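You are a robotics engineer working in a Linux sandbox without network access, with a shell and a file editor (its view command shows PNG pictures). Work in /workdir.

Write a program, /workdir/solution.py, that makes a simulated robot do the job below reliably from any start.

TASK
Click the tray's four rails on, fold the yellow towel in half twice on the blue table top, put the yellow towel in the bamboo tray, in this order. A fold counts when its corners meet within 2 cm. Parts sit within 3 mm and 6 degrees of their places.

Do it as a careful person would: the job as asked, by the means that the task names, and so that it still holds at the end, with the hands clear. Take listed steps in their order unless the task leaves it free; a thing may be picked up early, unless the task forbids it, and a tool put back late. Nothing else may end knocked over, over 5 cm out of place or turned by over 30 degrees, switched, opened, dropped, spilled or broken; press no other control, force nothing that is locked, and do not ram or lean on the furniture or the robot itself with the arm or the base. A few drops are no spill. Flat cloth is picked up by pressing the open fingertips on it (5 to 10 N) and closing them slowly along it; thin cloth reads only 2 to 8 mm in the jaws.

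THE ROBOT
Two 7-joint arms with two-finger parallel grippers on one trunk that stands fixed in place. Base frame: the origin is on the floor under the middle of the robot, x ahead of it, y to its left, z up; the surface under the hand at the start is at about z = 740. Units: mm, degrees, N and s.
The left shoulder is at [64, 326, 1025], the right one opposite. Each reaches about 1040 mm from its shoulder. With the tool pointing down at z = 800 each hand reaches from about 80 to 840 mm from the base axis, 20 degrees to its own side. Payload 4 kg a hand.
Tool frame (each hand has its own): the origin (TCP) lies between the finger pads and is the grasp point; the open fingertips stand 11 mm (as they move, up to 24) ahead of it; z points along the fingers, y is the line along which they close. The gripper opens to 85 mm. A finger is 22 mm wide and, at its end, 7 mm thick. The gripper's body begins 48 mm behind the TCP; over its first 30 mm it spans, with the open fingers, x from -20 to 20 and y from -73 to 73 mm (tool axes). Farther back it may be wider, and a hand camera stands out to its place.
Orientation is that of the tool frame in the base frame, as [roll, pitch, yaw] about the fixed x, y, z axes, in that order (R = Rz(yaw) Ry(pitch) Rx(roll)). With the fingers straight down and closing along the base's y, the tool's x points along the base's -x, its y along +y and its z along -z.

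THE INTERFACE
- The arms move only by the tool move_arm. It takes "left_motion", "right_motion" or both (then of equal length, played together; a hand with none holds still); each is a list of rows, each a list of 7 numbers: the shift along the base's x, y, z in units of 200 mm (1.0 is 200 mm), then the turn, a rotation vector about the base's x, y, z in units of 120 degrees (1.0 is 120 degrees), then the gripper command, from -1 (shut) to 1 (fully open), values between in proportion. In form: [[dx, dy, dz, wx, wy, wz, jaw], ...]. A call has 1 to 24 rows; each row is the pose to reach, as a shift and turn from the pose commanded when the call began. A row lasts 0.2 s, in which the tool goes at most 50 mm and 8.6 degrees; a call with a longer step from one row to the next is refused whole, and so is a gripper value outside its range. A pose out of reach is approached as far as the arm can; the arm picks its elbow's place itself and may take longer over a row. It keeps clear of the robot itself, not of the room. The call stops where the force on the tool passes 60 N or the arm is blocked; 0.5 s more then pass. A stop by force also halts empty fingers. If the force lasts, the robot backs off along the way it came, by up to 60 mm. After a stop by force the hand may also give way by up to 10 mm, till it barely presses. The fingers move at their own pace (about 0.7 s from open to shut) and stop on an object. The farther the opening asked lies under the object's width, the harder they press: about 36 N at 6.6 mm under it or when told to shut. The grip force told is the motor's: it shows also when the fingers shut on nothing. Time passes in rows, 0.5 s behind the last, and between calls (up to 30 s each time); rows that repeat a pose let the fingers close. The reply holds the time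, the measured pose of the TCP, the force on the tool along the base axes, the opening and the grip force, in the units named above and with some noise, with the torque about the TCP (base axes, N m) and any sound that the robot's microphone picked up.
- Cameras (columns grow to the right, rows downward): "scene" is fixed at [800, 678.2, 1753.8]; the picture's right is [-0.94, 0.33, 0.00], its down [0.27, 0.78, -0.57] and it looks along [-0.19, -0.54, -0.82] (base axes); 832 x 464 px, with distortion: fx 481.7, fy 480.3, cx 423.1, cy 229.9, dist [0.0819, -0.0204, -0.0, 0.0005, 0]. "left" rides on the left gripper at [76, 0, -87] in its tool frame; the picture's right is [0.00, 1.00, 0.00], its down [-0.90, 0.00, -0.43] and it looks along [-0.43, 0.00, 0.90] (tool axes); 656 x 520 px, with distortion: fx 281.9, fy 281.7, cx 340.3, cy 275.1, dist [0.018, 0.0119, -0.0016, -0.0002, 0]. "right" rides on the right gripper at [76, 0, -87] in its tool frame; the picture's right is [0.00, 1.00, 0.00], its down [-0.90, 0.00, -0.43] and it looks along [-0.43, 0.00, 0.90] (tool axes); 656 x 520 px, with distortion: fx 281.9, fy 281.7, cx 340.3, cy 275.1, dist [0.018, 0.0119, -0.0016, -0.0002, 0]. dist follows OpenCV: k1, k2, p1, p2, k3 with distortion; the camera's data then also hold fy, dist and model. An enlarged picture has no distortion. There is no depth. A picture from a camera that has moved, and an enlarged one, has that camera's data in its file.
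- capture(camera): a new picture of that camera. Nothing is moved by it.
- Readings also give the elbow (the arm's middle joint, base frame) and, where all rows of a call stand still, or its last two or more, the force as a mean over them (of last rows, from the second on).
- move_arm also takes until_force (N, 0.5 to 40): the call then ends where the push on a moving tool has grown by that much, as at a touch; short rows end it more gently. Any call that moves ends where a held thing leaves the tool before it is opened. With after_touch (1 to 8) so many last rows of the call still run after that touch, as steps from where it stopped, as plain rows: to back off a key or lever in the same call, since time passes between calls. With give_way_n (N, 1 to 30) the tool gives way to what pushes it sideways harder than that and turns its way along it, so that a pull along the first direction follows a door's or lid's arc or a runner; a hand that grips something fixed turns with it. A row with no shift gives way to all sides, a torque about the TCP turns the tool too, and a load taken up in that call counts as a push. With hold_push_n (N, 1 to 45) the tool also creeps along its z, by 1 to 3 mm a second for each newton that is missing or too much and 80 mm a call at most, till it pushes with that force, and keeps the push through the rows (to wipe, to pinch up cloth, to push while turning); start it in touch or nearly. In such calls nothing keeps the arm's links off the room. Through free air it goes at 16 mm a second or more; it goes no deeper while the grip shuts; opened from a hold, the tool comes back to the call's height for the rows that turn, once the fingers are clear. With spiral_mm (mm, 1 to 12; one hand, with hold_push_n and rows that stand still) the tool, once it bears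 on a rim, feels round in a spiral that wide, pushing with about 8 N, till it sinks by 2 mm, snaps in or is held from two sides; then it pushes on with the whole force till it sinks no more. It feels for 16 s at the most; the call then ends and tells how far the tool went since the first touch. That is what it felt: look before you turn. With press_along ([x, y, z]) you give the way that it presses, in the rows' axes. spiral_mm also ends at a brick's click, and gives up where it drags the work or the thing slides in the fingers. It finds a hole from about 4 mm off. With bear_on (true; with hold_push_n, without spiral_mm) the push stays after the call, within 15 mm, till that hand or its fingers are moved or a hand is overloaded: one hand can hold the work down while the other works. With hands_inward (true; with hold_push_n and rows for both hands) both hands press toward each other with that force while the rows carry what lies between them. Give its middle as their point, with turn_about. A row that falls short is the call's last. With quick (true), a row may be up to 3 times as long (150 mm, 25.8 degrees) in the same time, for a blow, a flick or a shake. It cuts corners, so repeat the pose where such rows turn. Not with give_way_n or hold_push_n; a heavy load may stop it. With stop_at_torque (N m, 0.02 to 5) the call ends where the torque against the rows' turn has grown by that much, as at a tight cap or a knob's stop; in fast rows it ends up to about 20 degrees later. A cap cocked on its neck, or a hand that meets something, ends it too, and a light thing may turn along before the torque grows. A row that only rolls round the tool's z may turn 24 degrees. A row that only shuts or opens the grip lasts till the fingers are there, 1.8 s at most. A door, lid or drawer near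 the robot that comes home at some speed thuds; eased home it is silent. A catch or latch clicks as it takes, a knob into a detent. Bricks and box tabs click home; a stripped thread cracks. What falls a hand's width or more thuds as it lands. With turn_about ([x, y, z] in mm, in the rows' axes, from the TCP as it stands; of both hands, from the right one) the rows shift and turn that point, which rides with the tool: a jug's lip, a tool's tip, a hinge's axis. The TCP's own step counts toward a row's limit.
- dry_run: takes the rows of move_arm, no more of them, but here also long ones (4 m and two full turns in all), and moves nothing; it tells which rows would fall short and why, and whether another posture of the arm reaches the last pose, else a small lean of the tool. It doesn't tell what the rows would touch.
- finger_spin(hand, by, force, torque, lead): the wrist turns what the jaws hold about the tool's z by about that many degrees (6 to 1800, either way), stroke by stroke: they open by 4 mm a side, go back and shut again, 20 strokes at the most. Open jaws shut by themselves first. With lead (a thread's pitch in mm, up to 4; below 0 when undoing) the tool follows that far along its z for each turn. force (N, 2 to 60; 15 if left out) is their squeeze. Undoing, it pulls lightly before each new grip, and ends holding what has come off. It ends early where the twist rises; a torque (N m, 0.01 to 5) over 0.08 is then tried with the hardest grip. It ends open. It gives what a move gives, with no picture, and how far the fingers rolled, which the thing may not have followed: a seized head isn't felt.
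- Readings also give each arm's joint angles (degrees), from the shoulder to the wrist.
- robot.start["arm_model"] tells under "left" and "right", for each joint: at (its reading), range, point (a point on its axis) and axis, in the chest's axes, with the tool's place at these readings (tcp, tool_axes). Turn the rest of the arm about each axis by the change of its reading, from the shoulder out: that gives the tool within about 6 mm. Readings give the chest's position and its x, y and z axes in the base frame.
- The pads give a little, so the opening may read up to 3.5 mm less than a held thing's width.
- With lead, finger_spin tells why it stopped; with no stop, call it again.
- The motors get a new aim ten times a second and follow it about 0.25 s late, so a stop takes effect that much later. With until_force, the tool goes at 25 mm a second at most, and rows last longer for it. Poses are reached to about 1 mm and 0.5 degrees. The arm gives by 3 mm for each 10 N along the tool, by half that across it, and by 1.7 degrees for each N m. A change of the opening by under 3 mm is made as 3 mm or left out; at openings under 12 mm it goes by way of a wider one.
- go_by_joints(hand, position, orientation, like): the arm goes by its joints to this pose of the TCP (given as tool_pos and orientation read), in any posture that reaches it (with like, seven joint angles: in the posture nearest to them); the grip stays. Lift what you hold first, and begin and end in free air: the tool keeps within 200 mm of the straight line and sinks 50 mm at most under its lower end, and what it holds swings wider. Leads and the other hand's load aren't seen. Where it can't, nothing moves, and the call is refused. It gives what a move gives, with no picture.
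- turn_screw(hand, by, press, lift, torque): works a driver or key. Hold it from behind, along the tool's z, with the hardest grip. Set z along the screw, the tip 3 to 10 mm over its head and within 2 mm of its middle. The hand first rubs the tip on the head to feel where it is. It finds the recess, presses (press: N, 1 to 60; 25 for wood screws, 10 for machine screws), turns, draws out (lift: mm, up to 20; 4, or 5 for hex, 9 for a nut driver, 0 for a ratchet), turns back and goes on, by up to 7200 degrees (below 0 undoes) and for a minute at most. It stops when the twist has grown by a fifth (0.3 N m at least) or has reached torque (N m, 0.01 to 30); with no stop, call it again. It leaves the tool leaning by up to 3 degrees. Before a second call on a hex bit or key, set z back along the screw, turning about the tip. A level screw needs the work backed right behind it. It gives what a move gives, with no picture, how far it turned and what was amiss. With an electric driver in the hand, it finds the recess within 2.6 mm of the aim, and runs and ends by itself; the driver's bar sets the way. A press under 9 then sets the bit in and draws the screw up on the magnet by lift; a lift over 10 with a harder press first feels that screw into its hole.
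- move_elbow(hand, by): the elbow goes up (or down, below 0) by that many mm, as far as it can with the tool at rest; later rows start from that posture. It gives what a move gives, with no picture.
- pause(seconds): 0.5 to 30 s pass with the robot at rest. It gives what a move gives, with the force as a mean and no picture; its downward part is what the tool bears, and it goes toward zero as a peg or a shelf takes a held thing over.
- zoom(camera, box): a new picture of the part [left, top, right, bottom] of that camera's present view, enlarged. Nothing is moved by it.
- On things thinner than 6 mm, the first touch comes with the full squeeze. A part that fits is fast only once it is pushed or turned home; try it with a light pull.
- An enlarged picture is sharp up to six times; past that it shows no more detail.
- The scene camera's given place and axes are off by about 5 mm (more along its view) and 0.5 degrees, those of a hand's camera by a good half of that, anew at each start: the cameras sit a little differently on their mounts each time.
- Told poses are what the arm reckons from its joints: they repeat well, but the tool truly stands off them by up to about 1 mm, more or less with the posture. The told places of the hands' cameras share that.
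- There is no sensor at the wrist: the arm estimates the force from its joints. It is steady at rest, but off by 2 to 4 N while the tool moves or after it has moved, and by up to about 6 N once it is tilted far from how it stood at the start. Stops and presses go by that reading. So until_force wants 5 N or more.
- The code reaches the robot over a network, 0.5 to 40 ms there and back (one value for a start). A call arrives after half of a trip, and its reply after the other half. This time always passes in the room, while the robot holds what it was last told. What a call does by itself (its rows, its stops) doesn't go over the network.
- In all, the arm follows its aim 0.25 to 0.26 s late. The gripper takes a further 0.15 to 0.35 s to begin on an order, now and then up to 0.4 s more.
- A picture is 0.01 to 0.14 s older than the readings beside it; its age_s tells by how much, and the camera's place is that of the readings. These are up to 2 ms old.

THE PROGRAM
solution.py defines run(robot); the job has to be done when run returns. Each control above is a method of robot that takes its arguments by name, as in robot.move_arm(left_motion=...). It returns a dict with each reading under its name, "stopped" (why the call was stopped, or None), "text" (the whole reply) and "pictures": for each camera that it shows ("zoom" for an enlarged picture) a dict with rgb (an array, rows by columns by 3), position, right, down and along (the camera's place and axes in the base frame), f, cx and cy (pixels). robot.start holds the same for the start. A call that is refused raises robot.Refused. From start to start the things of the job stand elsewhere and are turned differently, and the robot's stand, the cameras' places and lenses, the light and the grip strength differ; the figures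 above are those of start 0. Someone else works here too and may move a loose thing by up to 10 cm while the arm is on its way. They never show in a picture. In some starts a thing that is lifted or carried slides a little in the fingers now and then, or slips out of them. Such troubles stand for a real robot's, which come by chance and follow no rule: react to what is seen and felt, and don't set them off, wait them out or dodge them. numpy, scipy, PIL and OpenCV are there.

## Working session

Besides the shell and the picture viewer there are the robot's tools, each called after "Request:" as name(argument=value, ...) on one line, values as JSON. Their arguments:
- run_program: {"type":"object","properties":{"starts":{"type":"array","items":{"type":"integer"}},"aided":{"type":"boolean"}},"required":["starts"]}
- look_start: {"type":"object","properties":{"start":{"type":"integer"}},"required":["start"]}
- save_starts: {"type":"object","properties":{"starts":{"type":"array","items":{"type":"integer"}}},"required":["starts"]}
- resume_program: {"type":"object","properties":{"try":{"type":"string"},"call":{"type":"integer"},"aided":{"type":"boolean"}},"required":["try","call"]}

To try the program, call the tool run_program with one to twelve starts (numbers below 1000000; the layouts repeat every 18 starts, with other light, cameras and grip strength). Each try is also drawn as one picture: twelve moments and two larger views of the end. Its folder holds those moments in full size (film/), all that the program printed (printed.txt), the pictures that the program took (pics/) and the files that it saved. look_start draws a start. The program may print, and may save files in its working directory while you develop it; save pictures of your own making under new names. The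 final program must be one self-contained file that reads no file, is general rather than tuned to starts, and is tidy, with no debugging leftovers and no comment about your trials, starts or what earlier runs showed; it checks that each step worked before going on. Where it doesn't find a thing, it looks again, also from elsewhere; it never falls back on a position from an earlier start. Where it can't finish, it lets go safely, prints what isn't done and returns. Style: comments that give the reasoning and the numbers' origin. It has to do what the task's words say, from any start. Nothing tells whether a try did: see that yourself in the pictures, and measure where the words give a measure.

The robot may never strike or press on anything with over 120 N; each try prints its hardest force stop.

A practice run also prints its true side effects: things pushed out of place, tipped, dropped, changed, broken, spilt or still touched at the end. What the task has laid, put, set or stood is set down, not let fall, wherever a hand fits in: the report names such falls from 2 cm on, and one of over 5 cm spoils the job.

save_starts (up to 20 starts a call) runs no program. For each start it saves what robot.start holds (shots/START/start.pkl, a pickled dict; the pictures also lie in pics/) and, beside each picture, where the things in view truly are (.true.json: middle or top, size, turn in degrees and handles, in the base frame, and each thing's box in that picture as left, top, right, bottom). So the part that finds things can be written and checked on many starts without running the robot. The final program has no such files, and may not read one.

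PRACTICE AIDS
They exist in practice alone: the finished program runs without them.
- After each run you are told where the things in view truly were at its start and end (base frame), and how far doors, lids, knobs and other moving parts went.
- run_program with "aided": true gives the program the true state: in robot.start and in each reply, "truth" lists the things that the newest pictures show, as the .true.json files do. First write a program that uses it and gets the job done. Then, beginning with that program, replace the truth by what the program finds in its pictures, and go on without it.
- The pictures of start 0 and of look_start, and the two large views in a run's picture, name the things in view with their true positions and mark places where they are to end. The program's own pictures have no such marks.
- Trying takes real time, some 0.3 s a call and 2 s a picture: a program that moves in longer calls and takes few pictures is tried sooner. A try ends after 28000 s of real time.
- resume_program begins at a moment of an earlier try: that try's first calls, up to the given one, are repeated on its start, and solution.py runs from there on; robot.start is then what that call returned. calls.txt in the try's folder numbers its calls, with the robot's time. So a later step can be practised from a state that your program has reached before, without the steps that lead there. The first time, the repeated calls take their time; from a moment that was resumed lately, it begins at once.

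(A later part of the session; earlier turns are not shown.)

```bash
cd /workdir; cat dev/lib.py
```

```text
from collections import namedtuple
from contextlib import suppress

import cv2
import numpy as np
from scipy import ndimage
from scipy.optimize import least_squares
from scipy.spatial.transform import Rotation

HANDS = ("left", "right")
OTHER = {"left": "right", "right": "left"}
SIDE = {"left": 1.0, "right": -1.0}
SHOULDER = {"left": np.array([64.0, 326.0, 1025.0]), "right": np.array([64.0, -326.0, 1025.0])}
UPPER_ARM, FOREARM, WRIST = 421.0, 314.0, 310.0     # from the arm model; WRIST ends at the TCP
REACH = 712.0                               # shoulder to wrist: 735 with a straight elbow, less a margin
TIP = 24.0                                  # nearly shut fingertips stand this far ahead of the TCP
CAMERA = np.array([76.0, 0.0, -87.0])       # a hand camera's place in the tool frame
GAZE = np.array([-0.125, 0.0, 0.992])       # halfway between the picture's top and the fingertips
TABLE_Z = 740.0
TABLE_HALF = np.array([314.0, 487.0])       # of the blue top, along x and y
UP, DOWN = np.array([0.0, 0.0, 1.0]), [0.0, 0.0, -1.0]


class Mishap(Exception):
    """A step went wrong in a way that a new look and another try may mend."""


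class Stuck(Exception):
    """A step can't be done; the text says why."""


def unit(v):
    v = np.asarray(v, float)
    return v / max(np.linalg.norm(v), 1e-9)


def way(deg):
    return np.array([np.cos(np.radians(deg)), np.sin(np.radians(deg))])


def angle(v):
    return float(np.degrees(np.arctan2(v[1], v[0])))


def wrap(deg, period=360.0):
    return (deg + period / 2) % period - period / 2


def across(v):
    return np.array([-v[1], v[0]])


def at(xy, z):
    return np.array([xy[0], xy[1], z], float)


def dist(a, b):
    return float(np.linalg.norm(np.asarray(a, float) - np.asarray(b, float)))


def ramp(value, low, high):
    return np.clip((value - low) / (high - low), 0, 1)


def grid(centre, heading, half, z, cell):
    """Points of a level rectangle; rows run along heading, columns to its left."""
    u = np.arange(-half[0], half[0] + cell / 2, cell)[:, None, None]
    v = np.arange(-half[1], half[1] + cell / 2, cell)[None, :, None]
    return at(centre, z) + u * at(way(heading), 0) + v * at(across(way(heading)), 0)


def disc(radius):
    return cv2.getStructuringElement(cv2.MORPH_ELLIPSE, (2 * int(round(radius)) + 1,) * 2)


def largest_patch(mask):
    labels, count = ndimage.label(mask)
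    return labels == 1 + np.bincount(labels.ravel())[1:].argmax() if count else mask


# ---------------------------------------------------------------- poses

def pose(point, heading, lean=(0.0, 0.0), opening=85.0):
    """A hand's state as [x, y, z, heading, lean x, lean y, opening].

    heading is the compass direction of the tool's x (the camera's side) with the fingers
    down; it is never wrapped, so that paths keep off the wrist's stop at about +-180.
    lean then tips the fingers toward that level direction by its length in degrees."""
    return np.array([*point, heading, *lean, opening], float)


def swing(lean):
    return Rotation.from_rotvec([lean[1], -lean[0], 0.0], degrees=True).as_matrix()


def axes(q):
    c, s = way(q[3])
    return swing(q[4:6]) @ np.array([[c, s, 0.0], [s, -c, 0.0], [0.0, 0.0, -1.0]])


def changed(q, point=None, heading=None, lean=None, opening=None, shift=(0, 0, 0)):
    return pose((q[:3] if point is None else np.asarray(point, float)) + shift,
                q[3] if heading is None else heading, q[4:6] if lean is None else lean,
                q[6] if opening is None else opening)


def tip_of(q):
    return q[:3] + TIP * axes(q)[:, 2]


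def tip_pose(tip, heading, lean=(0.0, 0.0), opening=85.0):
    """The pose that has the shut fingertips at that point."""
    q = pose(tip, heading, lean, opening)
    q[:3] -= TIP * axes(q)[:, 2]
    return q


def finger_pose(q, toward):
    """Shift a pose so that one open finger's tip stands where the shut tips would, and the other
    finger beside it in that level direction. The tips draw back by 13 mm as the jaws open fully."""
    _, y, z = axes(q).T
    return changed(q, shift=np.sign(y[:2] @ toward) * y * q[6] / 2 + 13 * (q[6] / 85) ** 2 * z)


def in_reach(hand, q):
    """Whether the arm, elbow up, gets there without straightening or bending the wrist to its stop (117)."""
    z = axes(q)[:, 2]
    line = q[:3] - WRIST * z - SHOULDER[hand]
    span = np.linalg.norm(line)
    if not 300 < span <= REACH:
        return False
    line /= span
    at_wrist = np.arccos((span ** 2 + FOREARM ** 2 - UPPER_ARM ** 2) / (2 * span * FOREARM))
    forearm = line * np.cos(at_wrist) - unit(UP - line[2] * line) * np.sin(at_wrist)
    return forearm @ z > np.cos(np.radians(107))


def outward(hand, point):
    return angle(np.asarray(point[:2]) - SHOULDER[hand][:2])


def heading_near(hand, point, heading, period=360.0):
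    """The same heading, counted from the middle of the wrist's range (camera outward)."""
    middle = outward(hand, point)
    return middle + wrap(heading - middle, period)


def reaching(hand, tip, heading, lean=(0.0, 0.0), opening=85.0):
    """Fingertips at tip, leaning away from the shoulder by as little as the reach demands."""
    for extra in range(0, 90, 2):
        q = tip_pose(tip, heading, lean + extra * way(outward(hand, tip)), opening)
        if in_reach(hand, q):
            return q
    return tip_pose(tip, heading, lean, opening)


def viewing(hand, point, heading, distance):
    """The pose that has point in the middle of what the hand's camera sees past the open fingers."""
    for lean in range(0, 60, 2):
        q = pose(point, heading, lean * way(outward(hand, point)))
        q[:3] -= axes(q) @ (CAMERA + distance * GAZE)
        if in_reach(hand, q):
            break
    return q


def aside(hand, busy=(0.0, 0.0)):
    """Where an idle hand waits, clear of the busy one and of its camera's view."""
    return pose((400.0, SIDE[hand] * np.clip(SIDE[hand] * busy[1] + 320, 400, 640), 1020.0), 0.0)


# ---------------------------------------------------------------- pictures

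class View:
    """A hand camera's picture, freed of distortion, with its colours measured against the blue top.

    red is log(R/G) and yellow is log(G/B), each less the top's own value, so that neither shade nor
    colour cast matters. Measured (red, yellow): top (0, 0), rail (0.45, 0.3), tray (0.4, 0.52),
    towel (0.45, 0.9 and more), the towel's stripes (0.25, 0.3)."""

    def __init__(self, picture, mount, opening, tint=None):
        self.K = np.array([[picture["f"], 0, picture["cx"]],
                           [0, picture.get("fy", picture["f"]), picture["cy"]], [0, 0, 1.0]])
        self.told = (np.array(picture["position"], float),
                     np.array([picture["right"], picture["down"], picture["along"]], float))
        self.correct(mount)
        rows, cols = picture["rgb"].shape[:2]
        u, v = cv2.initUndistortRectifyMap(self.K, np.array(picture.get("dist", np.zeros(5)), float),
                                           None, self.K, (cols, rows), cv2.CV_32FC1)
        rgb = cv2.remap(picture["rgb"].astype(np.float32), u, v, cv2.INTER_LINEAR, None, cv2.BORDER_REPLICATE)
        self.log = np.log(cv2.GaussianBlur(rgb, (0, 0), 0.6) + 12.0)
        # The fingertips begin 0.10 to 0.16 below the optical axis, the knuckles 0.33 below it.
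        side, low = np.abs(u - self.K[0, 2]) / self.K[0, 0], (v - self.K[1, 2]) / self.K[1, 1]
        gap, tips = opening / 255.0, 0.08 + 0.06 * opening / 85.0
        fingers = (low > tips) & (side > gap - 0.04) & (side < gap + 0.16 + 1.2 * (low - tips))
        self.seen = (u > 1) & (u < cols - 2) & (v > 1) & (v < rows - 2) & ~fingers & (low < 0.30)
        chroma = self.log[..., :2] - self.log[..., 1:]
        if tint is None:        # the top is the one large bluish thing in a first, wide view
            tint = chroma[self.seen][np.argsort(chroma[self.seen].sum(1))[self.seen.sum() // 8]]
        like_top = self.seen & (np.abs(chroma - tint).max(2) < 0.1)
        self.tint = np.median(chroma[like_top], axis=0) if like_top.sum() > 5000 else tint
        self.red, self.yellow = np.moveaxis(chroma - self.tint, 2, 0)
        self.blue = self.seen & (np.abs(self.red) < 0.14) & (np.abs(self.yellow) < 0.2)
        self.dyed = self.seen & (self.yellow - self.red > 0.4) & (self.yellow > 0.7)

    def correct(self, mount):
        """mount: how far the camera truly sits off its told place (mm) and axes (degrees)."""
        place, R = self.told
        self.place = place + mount[:3] @ R
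        self.R = Rotation.from_rotvec(mount[3:], degrees=True).as_matrix() @ R

    def pixels(self, points):
        c = (np.asarray(points, float) - self.place) @ self.R.T @ self.K.T
        return np.clip(c[..., :2] / np.maximum(c[..., 2:], 1e-3), -5000, 5000)

    def on_level(self, pixels, z):
        rays = np.column_stack([pixels, np.ones(len(pixels))]) @ np.linalg.inv(self.K).T @ self.R
        return self.place + rays * ((z - self.place[2]) / rays[:, 2])[:, None]

    def sample(self, points, image):
        """The image's values at a 2-d array of points; 0 outside the picture."""
        uv = self.pixels(points).astype(np.float32)
        return cv2.remap(image.astype(np.float32), uv[..., 0], uv[..., 1], cv2.INTER_LINEAR)

    def shows(self, points):
        return self.sample(points, self.seen) > 0.99

    def region(self, outline):
        """The pixels within a convex outline of points in space."""
        mask = np.zeros(self.seen.shape, np.uint8)
        ahead = outline[(outline - self.place) @ self.R[2] > 30]
        if len(ahead):
            cv2.fillConvexPoly(mask, cv2.convexHull(np.round(self.pixels(ahead)).astype(np.int32)), 1)
        return mask > 0

    def edges(self, points, normals, span):
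        """For each point of an expected outline: how far out (mm) the colour changes most."""
        steps = np.linspace(-span, span, 41)
        line = points[:, None] + steps[None, :, None] * normals[:, None]
        profile = ndimage.gaussian_filter1d(self.sample(line, self.log), 1.0, axis=1)
        slope = np.linalg.norm(np.gradient(profile, steps, axis=1), axis=2)
        k = np.clip(slope.argmax(1), 1, len(steps) - 2)
        a, b, c = (slope[np.arange(len(k)), k + i] for i in (-1, 0, 1))
        between = np.clip(0.5 * (a - c) / np.minimum(a - 2 * b + c, -1e-6), -1, 1)
        return steps[k] + between * (steps[1] - steps[0])


# ---------------------------------------------------------------- the robot at its table

class Bench:
    """The arms and their cameras, with what is known of the table and the tray."""

    def __init__(self, robot):
        self.robot = robot
        self.q = {h: pose((0, 0, 0), -180.0 * SIDE[h]) for h in HANDS}
        self.mount = {h: np.zeros(6) for h in HANDS}
        self.tint = {h: None for h in HANDS}
        self.table = None           # middle of the blue top
        self.overview = []
        self.tray = None            # x, y and the heading of its length
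        self.filled = set()         # sides of the tray that have their rail
        self.clicks = 0
        self.towel = None           # where to look for the towel first
        self.take(robot.start)

    def take(self, reply):
        """Rows are relative, so each call starts from the pose that was last measured."""
        self.reply = reply
        self.clicks += "snap" in str(reply.get("heard"))
        for h in HANDS:
            R = Rotation.from_euler("xyz", reply[h + "_orientation"], degrees=True).as_matrix()
            lean = unit(R[:2, 2]) * np.degrees(np.arccos(np.clip(-R[2, 2], -1, 1)))
            heading = angle((swing(lean).T @ R)[:2, 0])
            old = self.q[h]
            self.q[h] = pose(reply[h + "_tool_pos"], old[3] + wrap(heading - old[3]), lean, old[6])

    def width(self, hand):
        return self.reply[hand + "_grip_width"]

    def rows(self, hand, states):
        start = self.q[hand]
        return [[*((q[:3] - start[:3]) / 200.0),
                 *(Rotation.from_matrix(axes(q) @ axes(start).T).as_rotvec(degrees=True) / 120.0),
                 float(np.clip(q[6] / 42.5 - 1, -1, 1))] for q in states]

    def move(self, step=42.0, turn=7.5, rest=0, **goals):
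        """Go through one pose or a list of poses for each hand named, in rows of at most step mm and
        turn degrees; other keywords go to move_arm. Tells whether a touch that was asked for ended it."""
        paths = {h: np.atleast_2d(goals.pop(h)) for h in HANDS if h in goals}
        states = {h: [] for h in paths}
        last = {h: self.q[h] for h in paths}
        for k in range(len(next(iter(paths.values())))):
            gaps = [paths[h][k] - last[h] for h in paths]
            n = int(np.ceil(max(max(np.linalg.norm(g[:3]) / step, np.linalg.norm(g[3:6]) / turn, 1)
                                for g in gaps)))
            for h, gap in zip(paths, gaps):
                states[h] += [last[h] + gap * (i + 1) / n for i in range(n)]
                last[h] = paths[h][k]
        for h in paths:
            states[h] += [last[h]] * rest
        total = len(states[h])
        size = int(np.ceil(total / np.ceil(total / 20)))
        for i in range(0, total, size):
            part = {h: states[h][i:i + size] for h in paths}
            try:
                reply = self.robot.move_arm(**{h + "_motion": self.rows(h, part[h]) for h in paths}, **goals)
            except self.robot.Refused as refusal:
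                raise Mishap(f"a move was refused: {refusal}")
            for h in paths:
                self.q[h] = part[h][-1].copy()
            self.take(reply)
            if reply["stopped"] and "as much as was asked" in reply["stopped"]:
                return True
            if reply["stopped"] and "spiral_mm" not in goals:
                raise Mishap(reply["stopped"].split(";")[0])
            if "out of reach" in reply["text"]:
                raise Mishap("a pose was out of reach")
        return False

    def can_do(self, stations):
        """Whether the arms would get through these poses, one for each hand named at each station."""
        try:
            reply = self.robot.dry_run(**{h + "_motion": self.rows(h, [s[h] for s in stations]) for h in stations[0]})
        except self.robot.Refused:
            return False
        return reply["text"].startswith("every row is in reach")

    def reset_posture(self, hand, q):
        """Go to q with the shoulder bent forward and the elbow up: all joints are mid-range there."""
        side, bearing = SIDE[hand], outward(hand, q)
        like = [-side * bearing, 25, 0, 85, 0, 70, -side * (q[3] - bearing)]
        try:
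            reply = self.robot.go_by_joints(
                hand=hand, position=q[:3].tolist(), like=[float(a) for a in like],
                orientation=Rotation.from_matrix(axes(q)).as_euler("xyz", degrees=True).tolist())
        except self.robot.Refused:      # the posture stays as it is, which mostly does as well
            self.move(**{hand: changed(q, opening=self.q[hand][6])})
            return
        self.q[hand] = changed(q, opening=self.q[hand][6])
        self.take(reply)

    def part(self):
        """Of two hands that stand one behind the other, the nearer has its wrist under the other's
        elbow and can't rise. So it draws aside at the height it has."""
        if self.q["left"][1] - self.q["right"][1] < 160:
            for hand in sorted(HANDS, key=lambda h: self.q[h][0]):
                q, y = self.q[hand], np.clip(self.q[OTHER[hand]][1] + 250 * SIDE[hand], -300, 300)
                goal = {hand: reaching(hand, (tip_of(q)[0], y, tip_of(q)[2]), q[3], opening=q[6])}
                if SIDE[hand] * (y - q[1]) > 100 and self.can_do([goal]):
                    return self.move(**goal)

    def go_empty(self, drift=60, **goals):
        """Move empty hands high over the table. Near the shoulder the arm's first and third joints
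        drift apart, until the elbow sinks or a joint meets its stop: that is set right here."""
        def in_turn():      # who goes toward its own side goes first
            for hand in sorted(goals, key=lambda h: SIDE[h] * (self.q[h][1] - goals[h][1])):
                self.go_empty(drift, **{hand: goals[hand]})

        self.part()
        if len(goals) == 2 and self.q["left"][1] - self.q["right"][1] < 160:
            return in_turn()
        for hand in goals:
            joints = self.reply[hand + "_joint angles"]
            if abs(joints[2]) > drift or joints[3] < 0:
                self.lift(hand, 950)
                self.reset_posture(hand, pose((520.0, 300.0 * SIDE[hand], 1000.0), 0.0))
        # Arms that move together make way for each other with their elbows, but may meet on the way.
        if len(goals) == 2 and not self.can_do([goals]):
            return in_turn()
        self.move(**goals)

    def grip(self, hand, opening):
        self.move(**{hand: changed(self.q[hand], opening=opening)})

    def lift(self, hand, z):
        """Straight up to z at least, leaning only if the reach demands it."""
        q = self.q[hand]
        if q[2] < z:
            self.move(**{hand: reaching(hand, tip_of(q) + (z - q[2]) * UP, q[3], q[4:6], q[6])})

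    def look(self, hand):
        picture = self.robot.capture(camera=hand)["pictures"][hand]
        view = View(picture, self.mount[hand], self.width(hand), self.tint[hand])
        self.tint[hand] = view.tint
        return view

    def look_at(self, hand, xy, distance, heading=0.0):
        """A picture of that place on the table, with the other hand out of the way."""
        goal = viewing(hand, at(xy, TABLE_Z), heading, distance)
        self.go_empty(**{OTHER[hand]: aside(OTHER[hand], goal), hand: goal})
        return self.look(hand)

    def look_over(self):
        """Two pictures, the left hand's and the right hand's, that together show all within reach."""
        self.go_empty(**{h: viewing(h, at(self.table + [-70, 240 * SIDE[h]], TABLE_Z), 0, 530) for h in HANDS})
        self.overview = [self.look(hand) for hand in HANDS]
        return self.overview

    def inside(self, xy):
        """How far xy lies within the edges of the blue top."""
        return (TABLE_HALF - np.abs(np.asarray(xy)[..., :2] - self.table)).min(-1)


def find_table(views):
    """The middle of the top's rectangle that takes in the most blue and the least else."""
    cell = 4.0
    level = grid((620.0, 0.0), 0, (700, 900), TABLE_Z, cell)
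    votes = sum(v.sample(level, 2.0 * largest_patch(v.blue) - v.seen) for v in views)
    score = ndimage.uniform_filter(votes, 2 * (TABLE_HALF // cell) + 1, mode="constant")
    return level[np.unravel_index(score.argmax(), score.shape)][:2]
```

```bash
cd /workdir; cat dev/towel.py dev/towelwork.py dev/hooks.py dev/force.py dev/dbg.py dev/b.sh; diff dev_071/foldwork.py dev/foldwork.py | head -0
```

```text
# ---------------------------------------------------------------- seeing the towel

TOWEL = np.array([450.0, 313.0])    # length and width, measured flat
CELL = 2.0


class Shape(namedtuple("Shape", "corners faults")):
    """A quadrilateral. Side k runs from corner k to the next; its fault is how far the outline strays from it."""

    def side(self, k):
        return self.corners[k % 4], self.corners[(k + 1) % 4]

    def side_middle(self, k):
        return np.mean(self.side(k), axis=0)

    @property
    def size(self):
        """From side 2 to side 0, and from side 3 to side 1."""
        return np.array([dist(self.side_middle(k), self.side_middle(k + 2)) for k in (0, 1)])

    @property
    def lengths(self):
        return np.array([dist(*self.side(k)) for k in range(4)])

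    @property
    def skew(self):
        """The difference of the diagonals."""
        return abs(dist(*self.corners[::2]) - dist(*self.corners[1::2]))


def tray_box(tray):
    return np.array([at(tray[:2] + u * way(tray[2]) * TRAY_HALF[0] + v * across(way(tray[2])) * TRAY_HALF[1], z)
                     for u in (-1, 1) for v in (-1, 1) for z in (TABLE_Z, RAIL_TOP)])


def fourfold(image):
    """Edge directions as complex numbers that are alike for edges at right angles."""
    g = ndimage.gaussian_filter(image, 0.8, order=(1, 0)) + 1j * ndimage.gaussian_filter(image, 0.8, order=(0, 1))
    return g ** 4 / (np.abs(g) ** 2 + 1e-9)


class Cloth:
    """The towel from above, on a map of the top whose rows run along x and whose columns run along y."""

    def __init__(self, bench, view, z=TABLE_Z + 2):
        level = grid(bench.table, 0, TABLE_HALF + 60, z, CELL)
        self.view, self.xy = view, level[..., :2]
        red, self.yellow, seen = view.sample(level, view.red), view.sample(level, view.yellow), view.shows(level)
        dyed = view.sample(level, view.dyed) > 0.5
        # On the blue, all that is reddish is towel. Before wood or the floor only its dye tells it.
        on_blue = seen & (bench.inside(level) > 5) & (view.sample(level, view.region(tray_box(bench.tray))) == 0)
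        mask = ndimage.binary_closing(ndimage.binary_opening(dyed, disc(1)), disc(5)) | (on_blue & (red > 0.2))
        labels, count = ndimage.label(ndimage.binary_opening(mask, disc(1)))
        self.mask = ndimage.binary_fill_holes(labels == 1 + np.bincount(labels[dyed], minlength=count + 2)[1:].argmax())
        self.area = self.mask.sum() * CELL ** 2 / TOWEL.prod()      # as a share of the flat towel's
        if self.area < 0.05:
            raise Mishap("the towel is not in the picture")
        self.middle = self.xy[self.mask].mean(0)
        self.whole = seen[ndimage.binary_dilation(self.mask, disc(2))].all()
        self.weave = fourfold(self.yellow) * ndimage.binary_erosion(self.mask, disc(2))
        contour = max(cv2.findContours(self.mask.astype(np.uint8), cv2.RETR_EXTERNAL, cv2.CHAIN_APPROX_NONE)[0], key=len)
        cells = tuple(contour[:, 0, ::-1].T)
        self.outline = self.xy[cells]
        # The share of a disc round a point of the outline that is cloth: a quarter at a corner, half on a hem.
        share = cv2.filter2D(self.mask.astype(np.float32), -1, disc(20) / disc(20).sum())[cells]
        share += np.linspace(0, 1e-4, len(share))       # no ties
        self.pointed = ramp(-share, -0.40, -0.27) * (share == ndimage.minimum_filter1d(share, 41, mode="wrap"))

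    def inner(self, k):
        """A point well on the cloth behind point k of the outline."""
        return self.xy[self.mask & (np.linalg.norm(self.xy - self.outline[k], axis=2) < 42)].mean(0)

    def has_moved(self, view):
        """Whether that picture shows blue top well within the outline, or dye well outside it."""
        level = np.dstack([self.xy, np.full(self.mask.shape, TABLE_Z + 2)])
        depth = CELL * (ndimage.distance_transform_edt(self.mask) - ndimage.distance_transform_edt(~self.mask))
        blue, dyed = view.sample(level, view.blue) > 0.9, view.sample(level, view.dyed) > 0.9
        # What stands up from the top seems to lie farther out, the more so the lower the camera is.
        margin = 10 if self.shape(0).faults.max() < 8 and self.area > 0.4 else 70
        return (blue & (depth > margin / 3 + 3)).sum() + (dyed & (depth < -margin)).sum() > 150

    def shape(self, toward):
        """The four straight sides that the outline keeps to most. Side 0 faces along the plaid, about
        toward that heading; the others follow to the left. Cloth shears, so each side may be askew."""
        heading = toward + wrap(np.degrees(np.angle(self.weave.sum())) / 4 - toward, 90)
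        lines = []
        for k in range(4):
            normals = way(heading + 90 * k + np.arange(-12.0, 12.1))
            out = self.outline @ normals
            levels = out.max(0) - np.arange(0.0, 36.0)[:, None]
            votes = (np.abs(out[:, None] - levels) < 2.5).sum(0)
            i, j = np.unravel_index(votes.argmax(), votes.shape)
            on = self.outline[np.abs(out[:, j] - levels[i, j]) < 4]
            normal = np.linalg.eigh(np.cov(on.T) + 100 * np.eye(2) - 100 * np.outer(normals[:, j], normals[:, j]))[1][:, 0]
            normal *= np.sign(normal @ normals[:, j])
            lines.append([*normal, on.mean(0) @ normal + CELL / 2])
        lines = np.array(lines)
        corners = np.array([np.linalg.solve(lines[[k - 1, k], :2], lines[[k - 1, k], 2]) for k in range(4)])
        gaps = [np.linalg.norm(np.linspace(a, b, 60)[:, None] - self.outline, axis=2).min(1).max()
                for a, b in zip(corners, np.roll(corners, -1, 0))]
        return Shape(corners, np.maximum(gaps, (self.outline @ lines[:, :2].T - lines[:, 2]).max(0)))


# ---------------------------------------------------------------- handling cloth

def tray_gap(bench, xy):
    """How far xy lies from the tray's outline."""
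    local = (np.asarray(xy) - bench.tray[:2]) @ np.array([way(bench.tray[2]), across(way(bench.tray[2]))]).T
    return np.linalg.norm(np.maximum(np.abs(local) - TRAY_HALF, 0), axis=-1)


def near_x(bench):
    """How near to the robot cloth may lie."""
    return max(bench.table[0] - TABLE_HALF[0] + 25, 390.0)


def free_y(bench, width, wanted):
    """The y nearest to wanted at which cloth of that width lies clear of the tray and of the top's left edge."""
    return min(max(wanted, tray_box(bench.tray)[:, 1].max() + width / 2 + 30),
               bench.table[1] + TABLE_HALF[1] - width / 2 - 40)


def see_towel(bench, distance=420.0):
    """The whole towel in one picture of the right hand's camera, which is the calibrated one."""
    xy = bench.table - [50, 0] if bench.towel is None else bench.towel
    for shift in (None, (-60, 120), (-60, -200), (80, 0), (-120, 260)):
        if shift:
            xy, distance = bench.table + shift, 540.0
        for _ in range(3):
            view = bench.look_at("right", xy, distance)
            update_tray(bench, view)
            try:
                cloth = Cloth(bench, view)
            except Mishap:
                break
            bench.towel = cloth.middle
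            if cloth.whole and dist(cloth.middle, xy) < 100:
                return cloth
            xy, distance = cloth.middle, min(distance + 70 * (not cloth.whole), 560.0)
    raise Stuck("the towel was not found")


def hover(bench, poses, height=110.0):
    """Bring the hands named over these poses, with the other one out of the way."""
    bench.go_empty(30, **{h: changed(poses[h], shift=height * UP) if h in poses else aside(h) for h in HANDS})


def carry(bench, stations, step=18.0):
    """Take the held cloth through these poses of the hands, and make sure that it is still held."""
    bench.move(**{h: [s[h] for s in stations] for h in stations[0]}, step=step)
    if min(bench.width(h) for h in stations[0]) < 0.7:
        raise Mishap("the cloth slipped from the fingers")


def let_go(bench):
    """Lay down what still hangs from the hands, open them and draw them back. One that is blocked by
    the other gets a second turn."""
    for hand in 2 * HANDS:
        try:
            laden = {h: q for h, q in bench.q.items() if q[6] < 5 and bench.width(h) > 0.7 and q[2] > CARRY_Z}
            if laden:       # on a slant, so that the cloth trails out
                x, _, z = min(laden.values(), key=lambda q: q[2])[:3]
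                shift = (z - 825) * np.array([0.6 * np.sign(near_x(bench) + 160 - x), 0, -1])
                bench.move(**{h: reaching(h, tip_of(q) + shift, q[3], q[4:6], 0) for h, q in laden.items()}, step=20)
        except Mishap:
            pass
        try:
            if bench.q[hand][6] < 30:
                bench.grip(hand, 50)
            q = bench.q[hand]
            if q[2] < CARRY_Z:
                bench.move(**{hand: reaching(hand, tip_of(q) + [0, 15 * SIDE[hand], CARRY_Z + 40 - q[2]], q[3], q[4:6], q[6])})
        except Mishap:
            pass


# ---------------------------------------------------------------- spreading the towel

CORNERS = np.array([(1, -1), (1, 1), (-1, 1), (-1, -1)])      # by the signs of x and y


def plan_stroke(bench, tracks):
    """For one or two tracks on the top: the poses of the shut hands that can follow them, or None."""
    if len(tracks) == 2:        # the left hand rather takes what lies left, or farther out
        tracks = sorted(tracks, key=lambda t: -np.mean(t, axis=0) @ way(55))
        choices = [dict(zip(HANDS, order)) for order in (tracks, tracks[::-1])]
    else:
        choices = [{h: tracks[0]} for h in sorted(HANDS, key=lambda h: dist(SHOULDER[h][:2], np.mean(tracks[0], axis=0)))]
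    for choice in choices:
        line = choice["left"][0] - choice["right"][0] if len(choice) == 2 else np.array([0.0, 200.0])
        # The hands need more room the farther one reaches across, and the forearms must not cross.
        reach = max(-SIDE[h] * track[0][1] for h, track in choice.items())
        if np.linalg.norm(line) < 125 + 30 * ramp(reach, 20, 140) or line[1] < 50 - abs(line[0]) / 2:
            continue
        plan = {}
        for h, track in choice.items():
            # Side by side the hands need 150 mm; for less they lean apart. A hand on the other's side
            # of the table leans so that its wrist stays out from under the other arm.
            lean = max(0.0, 165 - np.linalg.norm(line)) / 3 * unit(line) + [0, 16 * ramp(-SIDE[h] * track[0][1], 0, 200)]
            heading = heading_near(h, track[0], angle(line) - 90, 180)
            plan[h] = [reaching(h, at(xy, TABLE_Z + 10), heading, -SIDE[h] * lean, 0) for xy in track]
        over = {h: changed(plan[h][0], shift=(0, 0, 110)) if h in plan else aside(h) for h in HANDS}
        if bench.can_do([over] + [{**over, **{h: plan[h][i] for h in plan}} for i in range(len(tracks[0]))]):
            return plan
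    return None


def slide(bench, cloth, tracks, force=7):
    """Press shut fingertips on the cloth and slide them along these tracks, if they can be reached. A pinch
    near a corner would curl it for good; a fingertip just slips once the cloth is taut. A hand whose
    track stays in one place holds the cloth down there, with three times the force."""
    plan = plan_stroke(bench, tracks)
    if not plan:
        return False
    hover(bench, {h: plan[h][0] for h in plan})
    if cloth.has_moved(bench.look(max(plan))):
        raise Mishap("the towel has been moved")
    bench.move(**{h: plan[h][0] for h in plan})
    bench.move(**{h: bench.q[h] for h in plan}, rest=6, hold_push_n=force, press_along=DOWN)
    moving = [h for h in plan if dist(plan[h][0], plan[h][-1]) > 1]
    for hand in plan.keys() - moving:
        bench.move(**{hand: bench.q[hand]}, rest=3, hold_push_n=3 * force, press_along=DOWN, bear_on=True)
    bench.move(**{h: [changed(q, shift=(bench.q[h][2] - plan[h][0][2]) * UP) for q in plan[h][1:]] for h in moving},
               step=min(12, max(dist(plan[h][0], plan[h][-1]) for h in moving) / 5), hold_push_n=force, press_along=DOWN)
    dbg_mark(bench, "slid", 0)
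    bench.move(**{h: changed(plan[h][-1], shift=80 * UP) for h in plan})
    bench.part()
    bench.move(**{h: changed(bench.q[h], opening=85) for h in plan})
    return True


def handle(bench, cloth, corner):
    """Where to press on the cloth to draw out that corner (signs of x and y), and how surely it is one."""
    out = (cloth.outline - cloth.middle) * corner
    merit = out.sum(1) / 280 + cloth.pointed
    merit[(out.min(1) < 0) | (tray_gap(bench, cloth.outline) < 40) | (bench.inside(cloth.outline) < 10)] = -1
    k = merit.argmax()
    return cloth.outline[k] + 16 * unit(cloth.inner(k) - cloth.outline[k]), max(cloth.pointed[k], 0.3) * (merit[k] > 0)


def draw_out(bench, cloth, size, drawn):
    """Slide the two corners that gain most by it to where the flat towel has them. drawn counts, for each
    corner, how much it has been drawn lately: one that did not follow must not be tried for ever."""
    half = size / 2
    centre = np.array([near_x(bench) + half[0], free_y(bench, size[1], 30)])
    starts, sure = map(np.array, zip(*(handle(bench, cloth, corner) for corner in CORNERS)))
    goals = centre + CORNERS * (half - 12)
    strokes = []
    for picks in ([0, 1], [1, 2], [2, 3], [3, 0], [0, 2], [1, 3], [0], [1], [2], [3]):
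        if sure[picks].min() == 0:
            continue
        # Cloth can't be pushed. So the hands part first, and then go on only along the line between them.
        shift = np.zeros(2)
        for k in picks:
            shift = np.where((starts[k] - goals[k] - shift) * CORNERS[k] > 0, starts[k] - goals[k], shift)
        ends = goals[picks] + shift * (CORNERS[picks].sum(0) != 0)
        gain = sure[picks] ** 2 / (1 + drawn[picks]) @ np.minimum(np.linalg.norm(ends - starts[picks], axis=1) + 5, 120)
        # A pull along a diagonal shears the weave.
        gain *= 0.6 if picks in ([0, 2], [1, 3]) else 1
        strokes.append((gain, picks, [[starts[k], goals[k] + shift, end] for k, end in zip(picks, ends)]))
    for _, picks, tracks in sorted(strokes, key=lambda stroke: -stroke[0]):
        before = drawn.copy()
        drawn /= 2
        drawn[picks] += 3       # a stroke that ends in a mishap stays counted so, and is not the next one again
        if slide(bench, cloth, tracks):
            drawn[picks] -= 2
            bench.towel = (centre + cloth.middle) / 2
            return
        drawn[:] = before
    raise Mishap("no corner of the towel can be reached")


def free_corner(bench, cloth, shape):
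    """A corner that pokes out from under a flap locks it. Hold that corner down and draw the rest of
    the cloth off it. Tells whether there was one."""
    for k in np.argsort(-shape.faults):
        a, b = shape.side(k)
        inward = across(unit(b - a))
        out = (a - cloth.outline) @ inward
        tip = cloth.outline[out > out.max() - 3].mean(0) + 5 * inward
        away = unit(unit(b - a) * np.sign(((a + b) / 2 - tip) @ (b - a)) + 0.58 * inward)
        if out.max() > 12 and tray_gap(bench, tip) > 15 and bench.inside(tip) > 10:
            return slide(bench, cloth, [[tip, tip], [tip + 200 * away, tip + 260 * away]])
    return False


def unroll(bench, cloth, shape, k):
    """Slide that side of the cloth inward: a flap folded under it clings to the table and rolls out."""
    a, b = shape.side(k)
    inward, along = unit(shape.side_middle(k + 2) - shape.side_middle(k)), unit(b - a)
    # The flaps that are left at this stage are up to 50 mm deep, and take twice that to roll out.
    for spots in ((-110, 110), (0,)):
        if slide(bench, cloth, [[(a + b) / 2 + s * along + depth * inward for depth in (70, 190)] for s in spots]):
            return


def hem_of(shape):
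    """The ends of the short side by which the towel is taken, for the left hand and for the right."""
    return shape.side(1 if shape.size[0] < shape.size[1] else 2)


def spread(bench):
    """Work the towel until it lies open and within reach, and return the hem to take it by. Ripples do no
    harm, for it is hung up next; flaps do."""
    drawn, unrolled, before, freed, allowed = np.zeros(4), np.zeros(4), 0.0, False, 9.0
    for _ in range(40):
        try:
            cloth = see_towel(bench)
            shape = cloth.shape(0)
            size = TOWEL if shape.size[0] > 380 else TOWEL[::-1]
            short = np.tile(size[::-1], 2) - shape.lengths
            tucked = shape.faults.max() > allowed or short.max() > 15
            placed = all(in_reach(h, pose(at(corner + 28 * unit(cloth.middle - corner), 820), 0))
                         and bench.inside(corner) > 12 for h, corner in zip(HANDS, hem_of(shape)))
            if not tucked and shape.skew < 25 and placed:
                return hem_of(shape)
            if tucked and 0.8 < cloth.area < before + 0.08:       # drawing the corners out gains no more
                freed = not freed and free_corner(bench, cloth, shape)
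                if not freed:
                    k = np.argmax(shape.faults + np.maximum(np.roll(short, 1), np.roll(short, -1)) / 2 - 15 * unrolled)
                    unrolled[k] += 1
                    allowed += 3 * (cloth.area > 0.97 and short.max() < 15)     # a small dog-ear may have to stay
                    drawn[:], before = 0, 0.0
                    unroll(bench, cloth, shape, k)
            else:
                before = cloth.area
                draw_out(bench, cloth, size, drawn)
        except Mishap as mishap:
            print("Trying again, because", mishap)
            let_go(bench)
    raise Stuck("the towel would not lie flat")


def keep(A):
    _pickle.dump({k:v for k,v in vars(A).items() if k not in('robot','reply','overview')},open(f'state{_N[0]}.pkl','wb'))
def boot(robot,state=None,n='',hl=0,hr=0):
    A=Bench(robot)
    if state:
        d=_pickle.load(open(f'/workdir/runs/{state}/state{n}.pkl','rb')); q=d.pop('q'); vars(A).update(d)
        hl,hr=q['left'][3],q['right'][3]
    for h,hd in zip(HANDS,(hl,hr)):
        A.q[h][3]=hd+wrap(A.q[h][3]-hd); A.q[h][6]=A.width(h) if A.width(h)>14 else 0
    return A
def tc(tag=''):
    t=truth('towel')
    if not t: log(tag,'towel unseen'); return None
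    t=t[0]; c=np.array(t['own_corners']); D=np.linalg.norm(c[:,None]-c,axis=2).round().astype(int)
    log(tag,str(c.astype(int).tolist()).replace(', ',','),[D[0,1],D[1,2],D[2,3],D[3,0],D[0,2],D[1,3]],t['lies_open'],int(t['top_z']))
    return c
def draw(C,size=330):
    v=C.view; L=grid(C.middle,180,(size*.8,size),742,1.4); im=np.clip(v.sample(L,np.exp(v.log)-12),0,255).astype(np.uint8).copy()
    px=lambda p:tuple(int(x) for x in ((L[0,0,:2]-p)/1.4)[::-1])
    for k in np.flatnonzero(C.pointed): cv2.putText(im,f'{C.pointed[k]:.1f}',px(C.outline[k]),0,.4,(255,255,255),1)
    for t in truth('towel'):
        for i,c in enumerate(t['own_corners']): cv2.circle(im,px(np.array(c[:2])),3,(255,0,0),1)
    if C.shape(0).faults.max()<30: cv2.polylines(im,[np.array([px(p) for p in C.shape(0).corners])],True,(0,255,255),1)
    cv2.putText(im,f'{C.area:.2f}',(4,34),0,.45,(255,255,255),1)
    cv2.imwrite(f'c{_N[0]:03d}.png',im[...,::-1])
_see=see_towel; _C=[None]
def see_towel(A,*a):
    C=_see(A,*a); draw(C); keep(A); tc(f'see {C.area:.2f}'); _C[0]=C; return C
trace('unroll',after=lambda r,b,c,s,k:['side',k,s.faults,s.lengths])
trace('free_corner',after=lambda r,b,c,s:[s.faults,s.lengths])
trace('reopen')
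_fmt0=_fmt
def _fmt(x): return '' if isinstance(x,Cloth) else _fmt0(x)
def show(A,tag):
    if 'truth' not in A.robot.start: return log(tag,'w',A.width('left'),A.width('right'))
    A.robot.capture(camera='scene'); t=truth('towel'); c=np.array(t[0]['own_corners']) if t else np.zeros((4,3))
    D=np.linalg.norm(c[:,None]-c,axis=2).round().astype(int)
    log(tag,str((c-[0,0,740]).round().astype(int).tolist()).replace(', ',','),[D[0,1],D[1,2],D[2,3],D[3,0],D[0,2],D[1,3]],'w',A.width('left'),A.width('right'),'tips',str([(tip_of(A.q[h])-[0,0,740]).round().astype(int).tolist() for h in HANDS]).replace(', ',','),'top',t and int(t[0]['top_z']-740)); return c
def dbg_corners(A,C): log('   corners',list(C.values()))
def dbg_seen(A,g,s): log('   guess',g,'seen',s); show(A,'  under')
def dbg_mark(A,t,pics=1):
    if t!='slid': show(A,'  '+t)
    if t=='entered': A.robot.capture(camera='right')
def dbg_trial(A,p,L): log('TRIAL',p,'crease',L); show(A,'  at C')
def dbg_fold(A,C,folds,smoothed):
    S=C.shape(SLANT if folds==2 else 0)
    log('FOLD2' if folds==2 else 'IRON1' if smoothed else 'FOLD1',S.lengths,S.faults,S.skew,'misfit',misfit(S,TWICE) if folds==2 else misfit(S,ONCE,[1,2,1,2]))
def dbg_stowed(A,C):
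    S=C.shape(0); log('STOWED',S.lengths,S.faults,S.corners.mean(0),A.tray,'gap',tray_gap(A,C.outline).max())
_carry=carry
def carry(b,st,step=18.):
    _carry(b,st,step)
    if len(st)>1: show(b,'  carried')
_pe=pinch_edge
def pinch_edge(b,*a,**k):
    r=_pe(b,*a,**k); show(b,'  pinched'); log('   corners',list(r.values())); return r
_sp=spread
def spread(A):
    r=_sp(A); S=_C[0].shape(0); log('SPREAD',S.lengths,S.faults,S.skew); return r
_cr=click_rails_on
def click_rails_on(A): _cr(A); log('RAILS DONE',0,{}); keep(A)
_run=run
def run(robot):
    try: _run(robot)
    except Exception: log('FAILED',_tb.format_exc()[-700:]); raise
_mf=misfit; _F=[0]
_rails=click_rails_on
def click_rails_on(A):
    t=truth('bamboo',A.robot.start); _rails(A)
    _F[0]=any(dist(t[0]['centre'][:2],p)<3 for p in FORCE) if t else 0
_sm=smooth
def smooth(b,c,s):
    if _F[0]:
        _F[0]=0; reopen(b,c,s); show(b,'  reopened'); first_fold(b,*s.side(2)); c=see_towel(b,360); s=c.shape(0); dbg_fold(b,c,1,False)
    _sm(b,c,s)
FORCE=[[520, -415], [559, -289], [657, -403]]


# ---- development only
import time as _time, pickle as _pickle, json as _json, functools as _ft, traceback as _tb
_LOG = open('log.txt', 'w'); _B=[None]; _N=[0]; _TRUTH=[[]]
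def log(*a):
    with np.printoptions(precision=1, suppress=True, linewidth=250, floatmode='maxprec'):
        t=_B[0].reply['time_s'] if _B[0] is not None and hasattr(_B[0],'reply') else 0
        print(f'[{_N[0]} {t:.0f}s]',*[_fmt(x) for x in a], file=_LOG, flush=True)
def _fmt(x):
    if isinstance(x,(float,np.floating)): return f'{x:.2f}' if abs(x)<10 else f'{x:.1f}'
    if isinstance(x,(tuple,list)): return '('+' '.join(str(_fmt(y)) for y in x)+')'
    if isinstance(x,np.ndarray) and x.size>24: return f'<{x.shape}>'
    if isinstance(x,(View,Bench)): return ''
    return x
print_=print
def print(*a,**k):
    if 'file' not in k: log('PRINT',*a)
    print_(*a,**k)
def truth(name,r=None):
    return [t for t in (_TRUTH[0] if r is None else r.get('truth', [])) if name in t['name'] and 'centre' in t]
class _Robot:
    def __init__(s,r): s.r=r; s.start=r.start; s.Refused=r.Refused
    def __getattr__(s,n):
        f=getattr(s.r,n)
        def g(**k):
            _N[0]+=1; r=f(**k)
            if n in('capture','zoom'): _TRUTH[0]=r.get('truth',[])
            elif n!='dry_run':
                st=r.get('stopped')
                print_(_N[0],n,round(r['time_s']),*[np.round(r[h+k]).astype(int).tolist() for h in HANDS for k in('_tool_pos','_joint angles','_elbow')],file=_J,flush=True)
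                if n=='go_by_joints' and _N[0]>2: log('  reset',k['hand'])
                if (st and 'as much as was asked' not in st) or r.get('heard'): log('  STOP' if st else '  heard',(st or '').replace('; the commanded pose is now the measured one','')[:200],r.get('heard'))
                if 'out of reach' in r['text']: log('  REACH',[l for l in r['text'].split('\n') if 'out of reach' in l or 'joint angles' in l],_B[0].q)
            return r
        return g
_init=Bench.__init__
def _i(self,robot): _B[0]=self; _init(self,_Robot(robot))
Bench.__init__=_i
def trace(*names,after=None):
    for n in names:
        def mk(n,f):
            def g(*a,**k):
                if after is None: log('>',n,*a[1:])
                r=f(*a,**k)
                if after is not None: log('<',n,r,*after(r,*a))
                return r
            return g
        globals()[n]=mk(n,globals()[n])
def brief(A,h,tag=''):
    log('  ',tag,h,A.q[h],'w',A.width(h),'F',np.array(A.reply[h+'_ft_force']))
def joints(A): log('    joints',np.round(A.reply['left_joint angles']),np.round(A.reply['right_joint angles']))
def _near(name,p):
    T=truth(name)
    if not T: return None
    t=min(T,key=lambda t:dist(t['centre'][:2],p[:2])); return (np.array(t['centre']),t['yaw'],t['tilt'])
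trace('move_rail','hand_over','seat_rail','drag_tray','set_down')
trace('measure_rail',after=lambda r,b,h,g:[h,'true',r and _near('rail',r.middle)])
trace('calibrate_on_tray',after=lambda r,b,h:[b.tray,b.mount[h][:3],10*b.mount[h][3:],'true',_near('bamboo',b.tray),'table',b.table])
trace('rail_in_hand',after=lambda r,v,q,l:['true',(lambda t:t and ((t[0][:2]-q[:2])@way(q[3]),(t[0][:2]-q[:2])@across(way(q[3])),q[2]-t[0][2],t[2]))(_near('rail',q)),'tray',_B[0].tray,_near('bamboo',q)])
trace('check_rails',after=lambda r,b:[b.filled])
_J=open('joints.txt','w')
def zoom(bench,point,mm=120):
    p=bench.robot.capture(camera='scene')['pictures']['scene']
    R=np.array([p['right'],p['down'],p['along']]); c=R@(np.array(point,float)-p['position'])
    u,v=p['cx']+p['f']*c[0]/c[2],p['cy']+p['f']*c[1]/c[2]; r=mm*p['f']/c[2]
    return bench.robot.zoom(camera='scene',box=[int(u-r),int(v-r*.7),int(u+r),int(v+r*.7)])
#!/bin/sh
cd /workdir/dev; F=""; for f in lib tray rails railwork towel towelwork foldwork main; do [ -f $f.py ] && F="$F $f.py"; done
cat $F dbg.py "$@" > ../solution.py; python3 -m py_compile ../solution.py && rm -rf ../__pycache__; python3 chk.py; date
```

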